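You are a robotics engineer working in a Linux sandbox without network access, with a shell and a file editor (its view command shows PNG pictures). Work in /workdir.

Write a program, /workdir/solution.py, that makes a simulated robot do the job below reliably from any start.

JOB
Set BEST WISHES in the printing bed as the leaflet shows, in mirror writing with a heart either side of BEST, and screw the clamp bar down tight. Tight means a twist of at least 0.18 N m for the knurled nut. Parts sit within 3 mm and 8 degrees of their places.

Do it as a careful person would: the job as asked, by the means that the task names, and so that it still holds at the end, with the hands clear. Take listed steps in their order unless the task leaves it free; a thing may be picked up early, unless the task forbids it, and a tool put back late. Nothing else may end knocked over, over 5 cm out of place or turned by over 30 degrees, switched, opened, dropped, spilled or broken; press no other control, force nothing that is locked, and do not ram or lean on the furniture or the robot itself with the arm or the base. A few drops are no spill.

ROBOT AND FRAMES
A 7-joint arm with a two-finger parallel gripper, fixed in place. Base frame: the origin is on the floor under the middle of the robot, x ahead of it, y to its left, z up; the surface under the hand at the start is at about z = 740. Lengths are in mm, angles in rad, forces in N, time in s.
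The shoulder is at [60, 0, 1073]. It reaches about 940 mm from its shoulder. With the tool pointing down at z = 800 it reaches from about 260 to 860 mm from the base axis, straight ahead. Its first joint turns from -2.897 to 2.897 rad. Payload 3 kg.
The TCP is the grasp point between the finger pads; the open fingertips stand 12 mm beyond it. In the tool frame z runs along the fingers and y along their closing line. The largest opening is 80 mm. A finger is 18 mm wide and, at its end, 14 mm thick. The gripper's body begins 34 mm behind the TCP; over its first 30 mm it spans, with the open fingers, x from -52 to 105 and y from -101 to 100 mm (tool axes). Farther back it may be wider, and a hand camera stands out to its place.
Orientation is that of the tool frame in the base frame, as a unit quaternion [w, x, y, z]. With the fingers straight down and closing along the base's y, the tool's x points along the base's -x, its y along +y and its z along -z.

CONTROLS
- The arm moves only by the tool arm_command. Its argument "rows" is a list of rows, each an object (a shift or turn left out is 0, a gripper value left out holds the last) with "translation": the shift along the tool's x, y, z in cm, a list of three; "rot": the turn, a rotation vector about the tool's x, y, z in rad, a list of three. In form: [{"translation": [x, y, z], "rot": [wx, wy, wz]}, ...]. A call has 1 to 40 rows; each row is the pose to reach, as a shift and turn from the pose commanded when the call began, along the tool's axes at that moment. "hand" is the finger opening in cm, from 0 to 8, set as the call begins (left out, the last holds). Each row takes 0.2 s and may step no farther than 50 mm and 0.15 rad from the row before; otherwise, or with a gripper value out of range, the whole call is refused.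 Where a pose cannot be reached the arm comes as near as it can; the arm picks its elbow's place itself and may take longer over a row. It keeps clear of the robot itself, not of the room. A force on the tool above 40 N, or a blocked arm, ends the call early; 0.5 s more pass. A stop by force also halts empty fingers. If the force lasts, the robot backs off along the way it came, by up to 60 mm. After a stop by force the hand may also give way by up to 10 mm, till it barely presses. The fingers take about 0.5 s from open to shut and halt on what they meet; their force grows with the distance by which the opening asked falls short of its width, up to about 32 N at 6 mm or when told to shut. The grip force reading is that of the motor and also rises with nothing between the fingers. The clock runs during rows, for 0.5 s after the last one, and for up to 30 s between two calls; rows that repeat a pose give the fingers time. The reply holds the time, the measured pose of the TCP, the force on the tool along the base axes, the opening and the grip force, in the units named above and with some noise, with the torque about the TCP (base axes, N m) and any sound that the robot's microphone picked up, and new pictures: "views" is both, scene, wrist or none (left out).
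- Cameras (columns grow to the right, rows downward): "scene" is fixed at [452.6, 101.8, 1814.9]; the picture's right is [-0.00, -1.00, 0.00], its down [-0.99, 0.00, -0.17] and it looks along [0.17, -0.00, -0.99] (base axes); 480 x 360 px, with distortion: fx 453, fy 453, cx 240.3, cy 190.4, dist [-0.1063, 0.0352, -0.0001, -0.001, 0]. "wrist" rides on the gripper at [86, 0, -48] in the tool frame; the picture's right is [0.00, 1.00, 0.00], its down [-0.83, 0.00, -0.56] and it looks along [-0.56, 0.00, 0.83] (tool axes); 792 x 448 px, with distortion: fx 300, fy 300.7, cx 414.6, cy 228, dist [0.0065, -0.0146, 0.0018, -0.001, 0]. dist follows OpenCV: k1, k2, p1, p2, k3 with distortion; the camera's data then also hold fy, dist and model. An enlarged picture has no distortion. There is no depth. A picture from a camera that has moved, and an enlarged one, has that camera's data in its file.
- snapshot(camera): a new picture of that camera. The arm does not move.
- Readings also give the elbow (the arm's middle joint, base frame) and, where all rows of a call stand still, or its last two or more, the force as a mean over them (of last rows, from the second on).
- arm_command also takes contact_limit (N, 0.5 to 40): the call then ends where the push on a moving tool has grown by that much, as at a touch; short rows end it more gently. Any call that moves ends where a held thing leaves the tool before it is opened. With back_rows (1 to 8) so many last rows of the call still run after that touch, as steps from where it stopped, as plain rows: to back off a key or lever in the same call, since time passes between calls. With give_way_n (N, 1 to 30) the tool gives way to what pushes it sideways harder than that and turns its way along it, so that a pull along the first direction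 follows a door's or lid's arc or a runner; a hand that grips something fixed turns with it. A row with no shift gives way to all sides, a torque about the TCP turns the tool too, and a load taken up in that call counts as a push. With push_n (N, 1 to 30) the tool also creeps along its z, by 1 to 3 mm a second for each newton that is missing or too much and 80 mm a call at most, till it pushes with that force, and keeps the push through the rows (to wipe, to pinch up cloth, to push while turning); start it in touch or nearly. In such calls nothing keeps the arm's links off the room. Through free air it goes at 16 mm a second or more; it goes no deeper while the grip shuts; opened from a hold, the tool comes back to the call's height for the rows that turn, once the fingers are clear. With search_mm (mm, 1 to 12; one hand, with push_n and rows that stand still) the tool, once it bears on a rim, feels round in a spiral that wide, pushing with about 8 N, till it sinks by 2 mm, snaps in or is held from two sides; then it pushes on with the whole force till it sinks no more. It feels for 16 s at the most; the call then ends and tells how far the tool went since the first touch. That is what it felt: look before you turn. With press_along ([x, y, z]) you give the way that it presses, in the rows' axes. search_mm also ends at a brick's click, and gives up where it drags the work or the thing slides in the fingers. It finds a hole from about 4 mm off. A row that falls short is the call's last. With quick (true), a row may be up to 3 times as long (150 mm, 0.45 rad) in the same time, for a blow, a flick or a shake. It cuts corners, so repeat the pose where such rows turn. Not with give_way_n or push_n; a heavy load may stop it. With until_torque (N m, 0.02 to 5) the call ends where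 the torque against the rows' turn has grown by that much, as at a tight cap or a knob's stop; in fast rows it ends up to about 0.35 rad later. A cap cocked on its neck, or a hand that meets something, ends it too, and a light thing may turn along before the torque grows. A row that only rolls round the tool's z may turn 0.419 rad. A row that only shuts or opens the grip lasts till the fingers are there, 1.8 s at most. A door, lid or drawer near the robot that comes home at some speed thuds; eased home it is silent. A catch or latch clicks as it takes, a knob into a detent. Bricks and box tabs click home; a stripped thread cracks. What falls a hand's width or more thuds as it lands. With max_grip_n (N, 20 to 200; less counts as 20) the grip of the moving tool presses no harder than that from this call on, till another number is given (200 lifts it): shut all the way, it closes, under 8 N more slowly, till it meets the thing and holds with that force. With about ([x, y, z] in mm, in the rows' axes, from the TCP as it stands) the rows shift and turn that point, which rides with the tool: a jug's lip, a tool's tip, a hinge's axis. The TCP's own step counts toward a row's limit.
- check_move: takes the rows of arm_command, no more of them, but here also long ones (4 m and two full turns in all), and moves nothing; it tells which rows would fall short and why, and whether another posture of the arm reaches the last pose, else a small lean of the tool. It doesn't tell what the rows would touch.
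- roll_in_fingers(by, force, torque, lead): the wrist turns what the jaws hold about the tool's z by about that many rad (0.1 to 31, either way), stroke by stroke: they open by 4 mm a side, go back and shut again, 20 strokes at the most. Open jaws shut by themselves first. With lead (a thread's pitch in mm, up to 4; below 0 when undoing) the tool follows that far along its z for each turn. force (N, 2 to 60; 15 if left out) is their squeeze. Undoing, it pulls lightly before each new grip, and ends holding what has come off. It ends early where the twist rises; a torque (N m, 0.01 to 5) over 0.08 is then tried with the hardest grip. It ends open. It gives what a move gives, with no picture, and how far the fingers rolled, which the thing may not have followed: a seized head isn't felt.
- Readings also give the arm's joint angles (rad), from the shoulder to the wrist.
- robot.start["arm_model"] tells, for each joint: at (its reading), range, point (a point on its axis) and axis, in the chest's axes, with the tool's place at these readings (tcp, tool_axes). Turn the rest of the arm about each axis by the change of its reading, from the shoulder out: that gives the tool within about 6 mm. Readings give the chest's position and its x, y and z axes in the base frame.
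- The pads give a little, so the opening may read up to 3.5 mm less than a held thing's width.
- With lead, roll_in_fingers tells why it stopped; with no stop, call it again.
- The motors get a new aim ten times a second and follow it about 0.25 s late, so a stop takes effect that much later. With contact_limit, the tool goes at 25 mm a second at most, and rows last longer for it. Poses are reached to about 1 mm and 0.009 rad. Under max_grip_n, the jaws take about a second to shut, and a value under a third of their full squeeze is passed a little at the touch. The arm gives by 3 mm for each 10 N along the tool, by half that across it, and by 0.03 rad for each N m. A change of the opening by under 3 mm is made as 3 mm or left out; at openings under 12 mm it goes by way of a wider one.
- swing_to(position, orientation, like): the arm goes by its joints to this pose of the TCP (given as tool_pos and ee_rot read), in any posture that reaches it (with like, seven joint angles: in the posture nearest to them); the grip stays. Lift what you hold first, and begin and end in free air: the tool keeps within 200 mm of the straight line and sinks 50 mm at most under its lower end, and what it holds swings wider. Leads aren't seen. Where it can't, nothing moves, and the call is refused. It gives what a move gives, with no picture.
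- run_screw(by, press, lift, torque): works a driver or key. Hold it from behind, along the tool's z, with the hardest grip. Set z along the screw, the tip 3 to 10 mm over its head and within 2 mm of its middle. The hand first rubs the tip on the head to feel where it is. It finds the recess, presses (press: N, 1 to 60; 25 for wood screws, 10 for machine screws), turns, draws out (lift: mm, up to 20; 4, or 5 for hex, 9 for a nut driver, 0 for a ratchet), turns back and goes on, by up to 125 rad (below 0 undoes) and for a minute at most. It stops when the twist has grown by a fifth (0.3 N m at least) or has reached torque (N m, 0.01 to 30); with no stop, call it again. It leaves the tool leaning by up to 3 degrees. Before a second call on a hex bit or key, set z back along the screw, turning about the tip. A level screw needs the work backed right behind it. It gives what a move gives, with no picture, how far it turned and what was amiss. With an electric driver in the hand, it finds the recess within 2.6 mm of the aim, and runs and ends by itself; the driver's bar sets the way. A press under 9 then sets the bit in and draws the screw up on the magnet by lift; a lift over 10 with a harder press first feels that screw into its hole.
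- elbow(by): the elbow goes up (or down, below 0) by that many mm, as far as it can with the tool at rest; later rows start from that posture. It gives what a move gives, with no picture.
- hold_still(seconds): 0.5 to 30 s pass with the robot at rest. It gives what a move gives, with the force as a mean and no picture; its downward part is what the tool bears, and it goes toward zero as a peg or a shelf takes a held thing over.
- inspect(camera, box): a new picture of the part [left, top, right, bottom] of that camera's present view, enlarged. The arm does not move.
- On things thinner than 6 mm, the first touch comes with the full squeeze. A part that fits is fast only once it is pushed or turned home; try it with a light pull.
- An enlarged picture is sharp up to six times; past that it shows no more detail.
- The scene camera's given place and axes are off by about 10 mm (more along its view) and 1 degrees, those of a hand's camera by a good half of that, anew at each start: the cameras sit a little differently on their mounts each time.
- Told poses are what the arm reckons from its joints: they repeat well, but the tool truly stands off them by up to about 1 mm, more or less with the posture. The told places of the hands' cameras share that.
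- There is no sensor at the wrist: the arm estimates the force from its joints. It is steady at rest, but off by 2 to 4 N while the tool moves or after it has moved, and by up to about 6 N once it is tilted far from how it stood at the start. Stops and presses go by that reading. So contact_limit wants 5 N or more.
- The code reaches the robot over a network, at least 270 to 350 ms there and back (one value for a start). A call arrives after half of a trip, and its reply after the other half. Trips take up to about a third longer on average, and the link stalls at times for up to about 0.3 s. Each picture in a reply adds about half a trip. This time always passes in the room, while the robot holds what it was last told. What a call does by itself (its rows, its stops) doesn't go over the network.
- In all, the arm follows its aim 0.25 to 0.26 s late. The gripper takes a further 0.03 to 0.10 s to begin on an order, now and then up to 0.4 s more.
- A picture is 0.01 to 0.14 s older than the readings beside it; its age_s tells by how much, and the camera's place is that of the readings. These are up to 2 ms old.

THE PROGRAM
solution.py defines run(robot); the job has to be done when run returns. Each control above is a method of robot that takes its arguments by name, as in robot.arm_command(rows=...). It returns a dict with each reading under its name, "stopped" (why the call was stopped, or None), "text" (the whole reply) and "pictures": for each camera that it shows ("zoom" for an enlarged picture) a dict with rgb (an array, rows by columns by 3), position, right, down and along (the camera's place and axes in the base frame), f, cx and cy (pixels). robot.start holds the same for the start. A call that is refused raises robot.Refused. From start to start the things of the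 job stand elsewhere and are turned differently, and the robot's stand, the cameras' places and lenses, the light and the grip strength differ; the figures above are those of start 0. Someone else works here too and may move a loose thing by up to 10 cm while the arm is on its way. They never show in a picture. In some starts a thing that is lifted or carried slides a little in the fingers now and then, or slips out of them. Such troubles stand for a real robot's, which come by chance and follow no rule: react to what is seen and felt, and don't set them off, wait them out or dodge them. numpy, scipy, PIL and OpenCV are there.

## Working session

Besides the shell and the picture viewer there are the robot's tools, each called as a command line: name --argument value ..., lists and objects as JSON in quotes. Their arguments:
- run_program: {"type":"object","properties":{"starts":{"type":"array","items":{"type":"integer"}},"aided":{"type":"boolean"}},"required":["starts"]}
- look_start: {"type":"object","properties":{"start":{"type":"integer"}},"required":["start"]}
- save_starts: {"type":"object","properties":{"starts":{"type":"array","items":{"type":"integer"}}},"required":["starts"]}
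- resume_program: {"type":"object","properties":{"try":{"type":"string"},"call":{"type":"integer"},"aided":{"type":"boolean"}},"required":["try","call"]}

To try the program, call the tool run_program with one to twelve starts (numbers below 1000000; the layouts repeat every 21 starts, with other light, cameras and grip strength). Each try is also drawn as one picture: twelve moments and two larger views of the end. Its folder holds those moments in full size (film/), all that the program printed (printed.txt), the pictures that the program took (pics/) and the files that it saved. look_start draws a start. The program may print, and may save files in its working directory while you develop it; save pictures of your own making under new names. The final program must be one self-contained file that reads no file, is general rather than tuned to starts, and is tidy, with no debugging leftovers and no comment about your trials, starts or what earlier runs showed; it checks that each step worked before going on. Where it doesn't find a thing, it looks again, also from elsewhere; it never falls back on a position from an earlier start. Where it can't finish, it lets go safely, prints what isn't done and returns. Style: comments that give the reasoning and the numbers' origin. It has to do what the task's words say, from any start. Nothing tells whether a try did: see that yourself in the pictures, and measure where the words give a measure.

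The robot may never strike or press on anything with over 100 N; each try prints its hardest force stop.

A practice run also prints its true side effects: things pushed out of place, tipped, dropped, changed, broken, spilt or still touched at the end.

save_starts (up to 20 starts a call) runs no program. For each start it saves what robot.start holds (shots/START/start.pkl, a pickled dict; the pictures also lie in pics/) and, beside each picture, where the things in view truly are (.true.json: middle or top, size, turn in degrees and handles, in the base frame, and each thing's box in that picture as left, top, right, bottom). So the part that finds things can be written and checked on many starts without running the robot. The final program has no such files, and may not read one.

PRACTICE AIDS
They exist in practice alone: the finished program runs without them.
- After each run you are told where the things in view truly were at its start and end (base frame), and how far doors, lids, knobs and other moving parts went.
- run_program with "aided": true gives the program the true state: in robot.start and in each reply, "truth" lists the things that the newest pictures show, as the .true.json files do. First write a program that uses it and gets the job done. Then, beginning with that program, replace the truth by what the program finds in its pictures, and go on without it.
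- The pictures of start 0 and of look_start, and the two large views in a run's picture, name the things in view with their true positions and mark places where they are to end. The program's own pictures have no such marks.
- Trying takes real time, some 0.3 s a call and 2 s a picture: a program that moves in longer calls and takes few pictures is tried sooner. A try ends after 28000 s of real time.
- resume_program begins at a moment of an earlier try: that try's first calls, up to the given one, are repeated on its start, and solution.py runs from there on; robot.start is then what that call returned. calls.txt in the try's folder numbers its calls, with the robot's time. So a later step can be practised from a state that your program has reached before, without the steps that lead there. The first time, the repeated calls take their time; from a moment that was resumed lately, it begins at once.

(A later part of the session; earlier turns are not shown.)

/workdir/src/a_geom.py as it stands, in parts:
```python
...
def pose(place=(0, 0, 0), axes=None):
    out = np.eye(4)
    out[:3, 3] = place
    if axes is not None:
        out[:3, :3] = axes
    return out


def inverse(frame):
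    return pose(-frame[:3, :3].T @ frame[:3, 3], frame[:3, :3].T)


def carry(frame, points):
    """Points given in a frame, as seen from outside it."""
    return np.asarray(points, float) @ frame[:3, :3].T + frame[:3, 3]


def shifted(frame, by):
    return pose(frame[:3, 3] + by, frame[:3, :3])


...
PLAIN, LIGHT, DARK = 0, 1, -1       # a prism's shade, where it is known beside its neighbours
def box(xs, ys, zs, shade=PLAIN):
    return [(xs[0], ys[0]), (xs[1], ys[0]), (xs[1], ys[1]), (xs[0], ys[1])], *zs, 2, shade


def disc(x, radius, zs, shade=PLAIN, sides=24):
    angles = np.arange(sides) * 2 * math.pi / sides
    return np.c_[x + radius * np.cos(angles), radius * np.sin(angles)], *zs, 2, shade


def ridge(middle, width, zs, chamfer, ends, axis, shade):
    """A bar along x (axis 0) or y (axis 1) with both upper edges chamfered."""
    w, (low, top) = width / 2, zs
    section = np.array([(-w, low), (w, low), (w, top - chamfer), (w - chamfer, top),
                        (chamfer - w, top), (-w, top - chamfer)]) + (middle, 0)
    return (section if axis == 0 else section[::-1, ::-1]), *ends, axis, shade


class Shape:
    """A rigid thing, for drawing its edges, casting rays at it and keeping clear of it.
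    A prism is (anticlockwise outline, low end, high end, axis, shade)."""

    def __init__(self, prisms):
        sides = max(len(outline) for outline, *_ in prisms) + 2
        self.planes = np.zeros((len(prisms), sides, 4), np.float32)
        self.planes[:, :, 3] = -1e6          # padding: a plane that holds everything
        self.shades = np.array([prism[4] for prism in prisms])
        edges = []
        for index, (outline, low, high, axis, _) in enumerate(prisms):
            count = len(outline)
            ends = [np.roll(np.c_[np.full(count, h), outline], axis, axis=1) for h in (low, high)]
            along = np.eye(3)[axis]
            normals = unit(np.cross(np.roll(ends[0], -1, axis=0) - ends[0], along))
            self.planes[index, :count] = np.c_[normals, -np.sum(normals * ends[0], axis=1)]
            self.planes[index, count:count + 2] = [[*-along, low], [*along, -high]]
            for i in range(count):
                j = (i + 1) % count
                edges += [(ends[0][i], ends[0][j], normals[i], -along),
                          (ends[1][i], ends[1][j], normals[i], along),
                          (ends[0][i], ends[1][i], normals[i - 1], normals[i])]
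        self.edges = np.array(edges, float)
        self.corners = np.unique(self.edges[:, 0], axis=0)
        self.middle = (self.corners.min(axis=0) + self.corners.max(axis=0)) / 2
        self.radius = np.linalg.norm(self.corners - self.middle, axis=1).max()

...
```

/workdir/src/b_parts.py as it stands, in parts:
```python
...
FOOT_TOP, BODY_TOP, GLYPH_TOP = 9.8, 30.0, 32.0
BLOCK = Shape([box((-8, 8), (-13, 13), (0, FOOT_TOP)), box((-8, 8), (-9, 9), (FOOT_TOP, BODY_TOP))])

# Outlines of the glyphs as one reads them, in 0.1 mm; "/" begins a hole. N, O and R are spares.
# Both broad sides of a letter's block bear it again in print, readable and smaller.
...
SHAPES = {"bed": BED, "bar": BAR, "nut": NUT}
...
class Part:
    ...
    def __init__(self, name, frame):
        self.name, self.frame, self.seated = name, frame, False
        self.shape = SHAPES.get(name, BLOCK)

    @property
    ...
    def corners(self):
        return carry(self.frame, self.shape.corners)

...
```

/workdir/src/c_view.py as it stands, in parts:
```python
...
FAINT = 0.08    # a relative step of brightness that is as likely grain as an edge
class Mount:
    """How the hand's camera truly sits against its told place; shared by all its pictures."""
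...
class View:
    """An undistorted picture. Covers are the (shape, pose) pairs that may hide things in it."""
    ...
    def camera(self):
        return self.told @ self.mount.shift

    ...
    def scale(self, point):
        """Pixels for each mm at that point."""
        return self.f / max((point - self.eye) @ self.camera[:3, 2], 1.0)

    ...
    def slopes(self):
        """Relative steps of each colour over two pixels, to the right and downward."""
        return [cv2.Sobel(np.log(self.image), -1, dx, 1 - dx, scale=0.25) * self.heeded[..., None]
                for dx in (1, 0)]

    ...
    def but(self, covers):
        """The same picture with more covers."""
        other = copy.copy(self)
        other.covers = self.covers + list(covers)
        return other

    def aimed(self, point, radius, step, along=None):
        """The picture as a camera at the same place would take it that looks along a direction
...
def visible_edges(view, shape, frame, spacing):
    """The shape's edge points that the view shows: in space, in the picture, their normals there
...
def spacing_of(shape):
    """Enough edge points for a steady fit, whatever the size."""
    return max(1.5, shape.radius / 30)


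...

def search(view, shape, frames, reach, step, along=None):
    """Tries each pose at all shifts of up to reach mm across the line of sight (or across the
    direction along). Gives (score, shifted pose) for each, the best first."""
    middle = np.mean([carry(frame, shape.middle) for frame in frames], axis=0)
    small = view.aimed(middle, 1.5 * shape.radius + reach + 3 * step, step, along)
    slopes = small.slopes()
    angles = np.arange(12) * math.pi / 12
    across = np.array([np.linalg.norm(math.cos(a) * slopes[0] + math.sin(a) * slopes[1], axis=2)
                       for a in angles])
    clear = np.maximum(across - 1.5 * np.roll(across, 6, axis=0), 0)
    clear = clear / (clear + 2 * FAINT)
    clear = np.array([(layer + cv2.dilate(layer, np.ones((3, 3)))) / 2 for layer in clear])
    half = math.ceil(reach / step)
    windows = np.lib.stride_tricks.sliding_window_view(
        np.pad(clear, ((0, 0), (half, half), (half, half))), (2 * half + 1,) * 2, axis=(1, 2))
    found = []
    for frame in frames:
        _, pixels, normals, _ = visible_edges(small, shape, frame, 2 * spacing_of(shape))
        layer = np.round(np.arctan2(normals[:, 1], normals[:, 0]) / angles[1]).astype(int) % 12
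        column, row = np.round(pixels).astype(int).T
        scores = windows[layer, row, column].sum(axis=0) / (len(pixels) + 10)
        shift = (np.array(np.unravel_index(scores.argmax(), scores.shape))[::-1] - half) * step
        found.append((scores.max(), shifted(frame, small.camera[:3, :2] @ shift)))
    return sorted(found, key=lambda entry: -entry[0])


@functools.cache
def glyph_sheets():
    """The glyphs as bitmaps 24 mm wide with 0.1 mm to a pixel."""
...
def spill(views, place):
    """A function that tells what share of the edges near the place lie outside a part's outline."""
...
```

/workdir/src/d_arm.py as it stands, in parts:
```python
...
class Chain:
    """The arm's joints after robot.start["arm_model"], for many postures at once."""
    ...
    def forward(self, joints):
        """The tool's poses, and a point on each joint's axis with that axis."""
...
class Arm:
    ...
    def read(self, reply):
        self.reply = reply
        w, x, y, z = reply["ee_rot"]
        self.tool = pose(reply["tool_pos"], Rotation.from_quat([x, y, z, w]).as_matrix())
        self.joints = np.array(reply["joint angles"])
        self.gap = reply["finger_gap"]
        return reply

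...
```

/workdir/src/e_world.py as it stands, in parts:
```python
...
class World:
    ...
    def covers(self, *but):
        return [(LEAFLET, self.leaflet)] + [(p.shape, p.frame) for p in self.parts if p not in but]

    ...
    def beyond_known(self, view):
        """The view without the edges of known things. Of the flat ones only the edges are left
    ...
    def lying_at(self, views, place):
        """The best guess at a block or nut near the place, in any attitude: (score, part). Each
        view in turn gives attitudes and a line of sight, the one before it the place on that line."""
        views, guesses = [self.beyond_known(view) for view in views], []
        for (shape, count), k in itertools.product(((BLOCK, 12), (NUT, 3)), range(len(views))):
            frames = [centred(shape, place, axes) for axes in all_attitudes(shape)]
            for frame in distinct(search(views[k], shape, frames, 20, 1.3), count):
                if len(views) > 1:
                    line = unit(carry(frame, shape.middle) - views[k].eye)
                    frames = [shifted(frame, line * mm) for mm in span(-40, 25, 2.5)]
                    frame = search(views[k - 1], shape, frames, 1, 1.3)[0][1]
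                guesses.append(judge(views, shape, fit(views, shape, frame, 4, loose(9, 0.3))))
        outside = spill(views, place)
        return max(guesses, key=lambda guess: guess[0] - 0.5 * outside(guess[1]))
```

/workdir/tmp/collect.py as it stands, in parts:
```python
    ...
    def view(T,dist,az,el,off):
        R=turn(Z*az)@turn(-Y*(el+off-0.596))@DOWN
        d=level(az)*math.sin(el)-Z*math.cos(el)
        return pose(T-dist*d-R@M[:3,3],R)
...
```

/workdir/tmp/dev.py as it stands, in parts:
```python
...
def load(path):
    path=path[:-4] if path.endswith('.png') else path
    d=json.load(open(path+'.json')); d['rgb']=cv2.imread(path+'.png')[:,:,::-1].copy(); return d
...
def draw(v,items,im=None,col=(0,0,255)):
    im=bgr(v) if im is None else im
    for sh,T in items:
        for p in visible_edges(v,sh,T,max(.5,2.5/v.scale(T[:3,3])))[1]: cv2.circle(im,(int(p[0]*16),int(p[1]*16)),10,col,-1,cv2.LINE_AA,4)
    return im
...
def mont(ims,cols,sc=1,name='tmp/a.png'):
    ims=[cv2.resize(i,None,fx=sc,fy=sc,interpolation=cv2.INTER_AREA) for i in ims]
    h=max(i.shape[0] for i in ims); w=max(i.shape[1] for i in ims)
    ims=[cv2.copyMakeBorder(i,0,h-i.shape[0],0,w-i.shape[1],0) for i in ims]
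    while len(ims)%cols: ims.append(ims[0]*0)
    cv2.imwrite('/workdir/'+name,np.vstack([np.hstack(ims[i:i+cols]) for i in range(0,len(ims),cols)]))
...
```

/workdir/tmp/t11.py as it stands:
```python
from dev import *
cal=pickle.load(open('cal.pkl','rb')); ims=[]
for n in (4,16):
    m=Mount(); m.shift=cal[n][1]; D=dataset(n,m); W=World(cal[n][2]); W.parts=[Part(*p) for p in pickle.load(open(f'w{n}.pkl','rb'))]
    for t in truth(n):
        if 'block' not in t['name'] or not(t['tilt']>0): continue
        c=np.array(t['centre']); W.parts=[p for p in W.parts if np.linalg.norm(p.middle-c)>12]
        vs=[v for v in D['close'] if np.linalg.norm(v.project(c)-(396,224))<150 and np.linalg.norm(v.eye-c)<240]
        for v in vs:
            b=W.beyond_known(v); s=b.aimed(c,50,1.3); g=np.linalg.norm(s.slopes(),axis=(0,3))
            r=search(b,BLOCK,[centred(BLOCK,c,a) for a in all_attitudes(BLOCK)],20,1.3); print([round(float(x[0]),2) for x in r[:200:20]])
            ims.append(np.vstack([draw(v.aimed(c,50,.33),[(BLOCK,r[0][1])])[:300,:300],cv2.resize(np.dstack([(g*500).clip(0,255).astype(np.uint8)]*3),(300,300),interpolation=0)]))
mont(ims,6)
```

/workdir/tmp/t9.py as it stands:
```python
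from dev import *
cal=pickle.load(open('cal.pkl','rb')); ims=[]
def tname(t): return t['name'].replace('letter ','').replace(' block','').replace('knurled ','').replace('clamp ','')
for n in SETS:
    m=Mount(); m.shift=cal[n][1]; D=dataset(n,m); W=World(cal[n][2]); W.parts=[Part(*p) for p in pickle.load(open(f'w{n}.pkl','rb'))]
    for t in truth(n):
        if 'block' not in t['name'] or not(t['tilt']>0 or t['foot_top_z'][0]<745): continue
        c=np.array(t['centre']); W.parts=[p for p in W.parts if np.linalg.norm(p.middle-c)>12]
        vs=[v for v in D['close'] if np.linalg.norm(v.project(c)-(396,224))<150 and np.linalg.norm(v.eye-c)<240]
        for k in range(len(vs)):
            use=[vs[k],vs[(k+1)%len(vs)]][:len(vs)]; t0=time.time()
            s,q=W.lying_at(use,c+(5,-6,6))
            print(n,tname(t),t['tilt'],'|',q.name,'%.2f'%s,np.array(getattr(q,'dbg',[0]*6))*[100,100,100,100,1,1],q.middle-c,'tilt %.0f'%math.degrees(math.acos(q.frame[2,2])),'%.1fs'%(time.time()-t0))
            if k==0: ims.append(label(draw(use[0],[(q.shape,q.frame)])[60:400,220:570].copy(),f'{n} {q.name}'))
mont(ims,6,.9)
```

View /workdir/tmp/a.png

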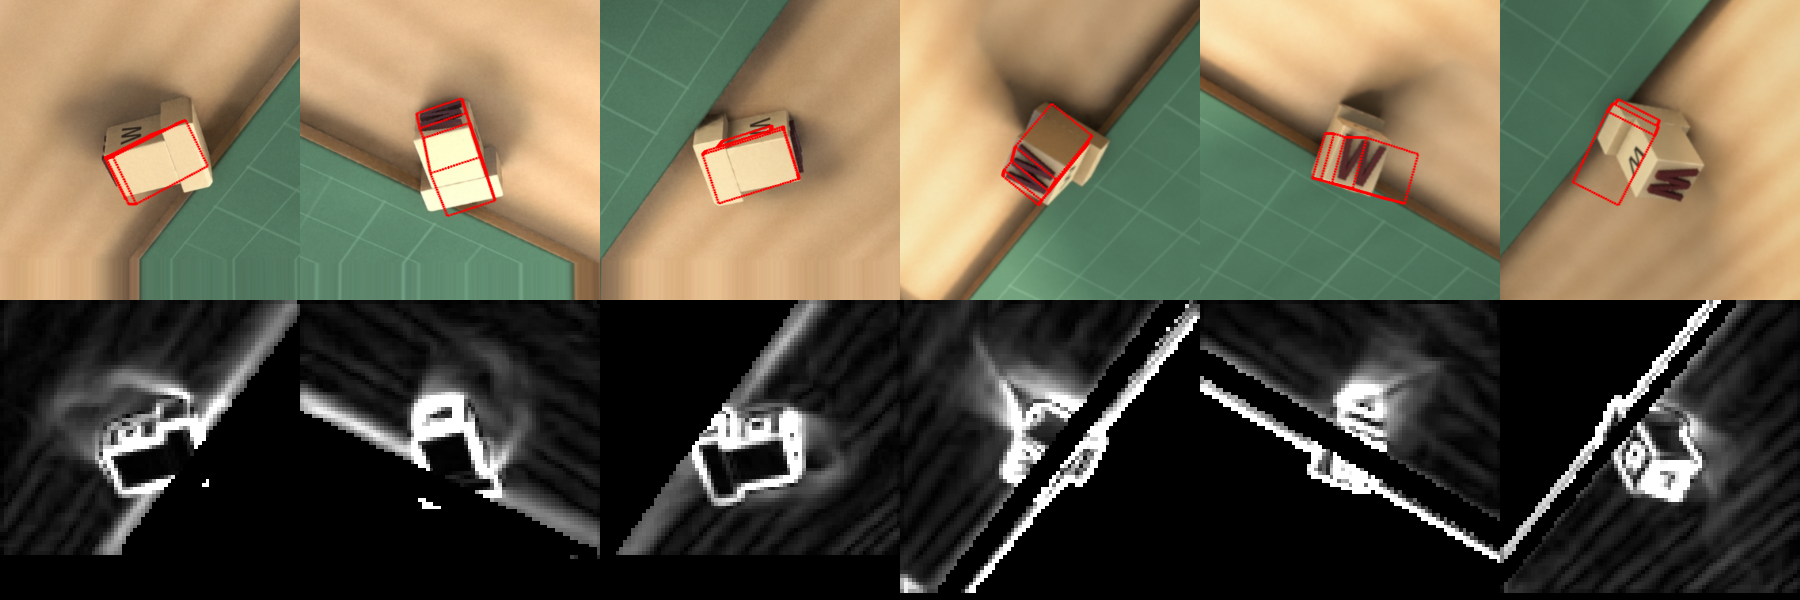

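```bash
cd /workdir && python3 - <<'E'
s=open('src/c_view.py').read()
a=s.index("def search("); b=s.index("@functools.cache\ndef glyph_sheets")
s=s[:a]+'''def edge_layers(view):
    """How clear a thin edge is at each pixel, for twelve directions of its normal."""
    right, down = view.slopes()
    angles = np.arange(12) * math.pi / 12
    across = np.array([np.linalg.norm(math.cos(a) * right + math.sin(a) * down, axis=2) for a in angles])
    layers = []
    for angle, step, along in zip(angles, across, np.roll(across, 6, axis=0)):
        # A soft shadow is as steep two pixels aside; a true edge isn't.
        way = round(2 * math.sin(angle)), round(2 * math.cos(angle))
        aside = np.minimum(np.roll(step, way, (0, 1)), np.roll(step, (-way[0], -way[1]), (0, 1)))
        clear = np.maximum(step - 2.5 * along - aside, 0)
        layers.append(clear / (clear + FAINT))
    return layers


def search(view, shape, frames, reach, step, along=None):
    """Tries each pose at all shifts of up to reach mm, in steps of about step mm, across the line
    of sight (or across the direction along). Gives (score, shifted pose) for each, best first."""
    middle = np.mean([carry(frame, shape.middle) for frame in frames], axis=0)
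    pool = 3 if step * view.scale(middle) > 4 else 1
    small = view.aimed(middle, 1.5 * shape.radius + reach + 3 * step, step / pool, along)
    half, square, layers = math.ceil(reach / step), np.ones((3, 3)), []
    for layer in edge_layers(small):
        exact = cv2.dilate(layer, np.ones((pool, pool)))[::pool, ::pool]
        near = cv2.dilate(exact, square)
        layers.append(np.pad(0.35 * exact + 0.45 * near + 0.2 * cv2.dilate(near, square), half + 1))
    windows = np.lib.stride_tricks.sliding_window_view(np.array(layers), (2 * half + 1,) * 2, axis=(1, 2))
    found = []
    for frame in frames:
        _, pixels, normals, _ = visible_edges(small, shape, frame, 2 * spacing_of(shape))
        layer = np.round(np.arctan2(normals[:, 1], normals[:, 0]) * 12 / math.pi).astype(int) % 12
        column, row = np.round(pixels / pool).astype(int).T + 1
        # The 40 keeps poses that show few edges from winning by luck.
        scores = windows[layer, row, column].sum(axis=0) / (len(pixels) + 40)
        shift = (np.array(np.unravel_index(scores.argmax(), scores.shape))[::-1] - half) * step
        found.append((scores.max(), shifted(frame, small.camera[:3, :2] @ shift)))
    return sorted(found, key=lambda entry: -entry[0])


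'''+s[b:]
open('src/c_view.py','w').write(s)
s=open('src/e_world.py').read()
s=s.replace("views, guesses = [self.beyond_known(view) for view in views], []","outside = spill([self.beyond_known(view) for view in views], place)\n        views, guesses = [view.but(self.covers()) for view in views], []").replace("        outside = spill(views, place)\n","")
s=s.replace("place, 20, 1.3","place, 20, 1.1").replace("frames, 20, 1.3","frames, 20, 1.1").replace("frames, 1, 1.3","frames, 1, 1.1")
open('src/e_world.py','w').write(s)
E
cd tmp && sed -i 's/b=W.beyond_known(v)/b=v/; s/20,1.3)/20,1.1)/' t11.py && python3 t11.py && python3 t9.py | cut -c1-130 | awk '{print $1,$2,$3,$5,$6,$(NF-1),$NF}' | paste - - -
```

```text
[0.49, 0.42, 0.41, 0.4, 0.39, 0.38, 0.37, 0.36, 0.36, 0.36]
[0.53, 0.43, 0.41, 0.4, 0.4, 0.39, 0.38, 0.38, 0.37, 0.36]
[0.5, 0.42, 0.41, 0.39, 0.38, 0.37, 0.37, 0.36, 0.36, 0.35]
[0.52, 0.43, 0.42, 0.41, 0.4, 0.39, 0.38, 0.38, 0.37, 0.37]
[0.49, 0.4, 0.39, 0.38, 0.37, 0.36, 0.36, 0.35, 0.34, 0.34]
[0.45, 0.37, 0.36, 0.35, 0.34, 0.34, 0.33, 0.33, 0.33, 0.32]
3 t 22 T 0.51 18 1.5s	4 w 90 W 0.68 90 4.4s	4 w 90 W 0.65 89 4.4s
4 w 90 W 0.59 91 4.2s	7 s 0 S 0.61 0 4.3s	7 s 0 S 0.62 0 4.3s
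7 s 0 S 0.61 0 4.1s	7 w 0 W 0.53 0 4.1s	7 w 0 W 0.55 0 4.1s
7 w 0 W 0.50 0 4.1s	8 s 90 S 0.66 90 4.7s	8 s 90 S 0.64 89 4.6s
8 s 90 S 0.61 91 4.5s	10 w 22 W 0.58 22 4.4s	10 w 22 W 0.58 21 4.3s
10 w 22 W 0.59 22 4.4s	10 s 0 S 0.63 0 4.3s	10 s 0 S 0.60 0 4.3s
10 s 0 S 0.61 0 4.3s	12 w 90 W 0.62 90 4.5s	12 w 90 W 0.61 89 4.2s
12 w 90 W 0.55 90 4.0s	15 s 23 S 0.55 23 4.1s	15 s 23 S 0.51 22 4.1s
15 s 23 S 0.53 22 4.5s	16 w 24 W 0.56 24 4.5s	16 w 24 W 0.49 24 4.6s
16 w 24 W 0.54 25 4.8s	17 s 90 S 0.66 89 4.4s	17 s 90 S 0.60 90 4.2s
17 s 90 S 0.62 89 4.3s	20 h 90 None 0.61 87 1.6s	
```

```bash
cd /workdir
python3 - <<'E'
s=open('src/a_geom.py').read()
s=s.replace('''            count = len(outline)
''','''            count, spokes = len(outline), outline - np.mean(outline, axis=0)
            outline = np.asarray(outline)[np.argsort(np.arctan2(spokes[:, 1], spokes[:, 0]))]
''').replace("A prism is (anticlockwise outline, low end, high end, axis, shade).","A prism is (corners of its section, low end, high end, axis, shade); the section's two\n    coordinates are those that follow the axis in the round x, y, z.")
s=s.replace("(section if axis == 0 else section[::-1, ::-1])","(section if axis == 0 else section[:, ::-1])")
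open('src/a_geom.py','w').write(s)
s=open('src/b_parts.py').read()
s=s.replace('''# Outlines of the glyphs''','''WHOLE_BLOCK = Shape([box((-8.4, 8.4), (-13.4, 13.4), (0, FOOT_TOP + 0.4)),
                     box((-8.4, 8.4), (-9.4, 9.4), (0, GLYPH_TOP))])

# Outlines of the glyphs''')
s=s.replace('''        self.shape = SHAPES.get(name, BLOCK)
''','''        self.shape, self.solid = SHAPES.get(name, BLOCK), SHAPES.get(name, WHOLE_BLOCK)
''').replace("carry(self.frame, self.shape.corners)","carry(self.frame, self.solid.corners)")
s+='''

def hand_shape(gap, camera):
    """The gripper in the tool's frame, after the task's figures and side views of it. The camera
    is a 22 mm cube behind its lens, whose pose in that frame differs from start to start."""
    prisms = []
    for side in (-1, 1):
        inner = gap / 2
        prisms.append(box((-9, 9), (side * inner, side * (inner + 14)), (-8, 12)))
        root = np.array([(0, -8), (14, -8), (26, -24), (26, -36), (0, -36)]) + (inner, 0)
        prisms.append((root * (side, 1), -10.5, 10.5, 0, PLAIN))
    prisms.append(([(-34, -19), (-34, 19), (-100, 33), (-100, -33)], -103, 103, 1, PLAIN))
    prisms.append(box((-53, -28), (-17, 17), (-100, -49)))
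    cube = carry(camera, [(0, 13, -1), (0, -13, -1), (0, -13, -25)])
    prisms.append(([*cube[:, [2, 0]], (-120, 35), (-100, 25)], camera[1, 3] - 14, camera[1, 3] + 14, 1, PLAIN))
    prisms += [disc(0, 55, (-260, -100), sides=8), disc(0, 90, (-170, -115), sides=12)]
    return Shape(prisms)
'''
open('src/b_parts.py','w').write(s)
s=open('src/e_world.py').read()
s=s.replace("[(p.shape, p.frame) for p in self.parts","[(p.solid, p.frame) for p in self.parts")
open('src/e_world.py','w').write(s)
E
cd tmp && cat > t12.py <<'E'
from dev import *
cal=pickle.load(open('cal.pkl','rb')); ims=[]
st=pickle.load(open('/workdir/shots/0/start.pkl','rb')); ch=Chain(st); T,P,A=ch.forward(st['joint angles'])
print(carry(inverse(T[0]),P[0]),A[0]@T[0][:3,:3],ch.low,ch.high)
def tool_of(st):
    w,x,y,z=st['ee_rot']; return pose(st['tool_pos'],Rotation.from_quat([x,y,z,w]).as_matrix())
for n in (0,12,20):
    st=pickle.load(open(f'/workdir/shots/{n}/start.pkl','rb')); m=Mount(); m.shift=cal[n][1]; v=View.of(st['pictures']['wrist'],m); T=tool_of(st)
    H=hand_shape(80,inverse(T)@v.camera); ims.append(draw(v,[(H,T)]))
    if n==0: C=inverse(T)@v.camera
print(os.listdir('/workdir/runs/009_start0/pics')[:0], [os.path.basename(f) for f in sorted(glob.glob('/workdir/runs/009_start0/pics/*.png'))])
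m=Mount(); m.shift=cal[0][1]
for f in sorted(glob.glob('/workdir/runs/009_start0/pics/*.png'))[2:5]:
    v=View.of(load(f),m); T=v.camera@inverse(C); ims.append(draw(v,[(hand_shape(18,C),T)]))
mont(ims,3,.8)
E
python3 t12.py
```

```text
[[ 377.79 -314.75  -12.38]
 [ 377.79 -314.75  -12.38]
 [ 415.3  -345.26 -324.69]
 [ 352.64 -293.11 -337.27]
 [  67.67  -56.27 -206.98]
 [  67.67  -56.27 -206.98]
 [  -0.01   -0.03 -100.  ]] [[ 0.    0.   -1.  ]
 [ 0.64  0.77  0.  ]
 [ 0.12 -0.1  -0.99]
 [ 0.64  0.77  0.  ]
 [-0.66  0.54  0.52]
 [ 0.64  0.77  0.  ]
 [ 0.   -0.    1.  ]] [-2.79 -1.66 -2.79  0.74 -2.79 -0.51 -3.58] [2.79 1.66 2.79 2.97 2.79 3.05 2.01]
[] ['000_scene.png', '000_wrist.png', '020_wrist.png', '022_zoom.png', '023_wrist.png', '024_zoom.png', '025_wrist.png', '027_zoom.png', '028_wrist.png', '029_zoom.png', '033_wrist.png', '034_zoom.png', '035_zoom.png', '036_wrist.png', '037_zoom.png', '040_wrist.png', '041_zoom.png', '048_wrist.png', '052_wrist.png', '053_zoom.png', '054_zoom.png', '055_wrist.png', '058_wrist.png', '059_wrist.png', '061_zoom.png', '069_wrist.png', '071_zoom.png', '072_wrist.png', '073_zoom.png', '076_wrist.png', '077_zoom.png', '080_wrist.png', '081_zoom.png', '084_wrist.png', '085_zoom.png', '088_wrist.png', '089_zoom.png']
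```

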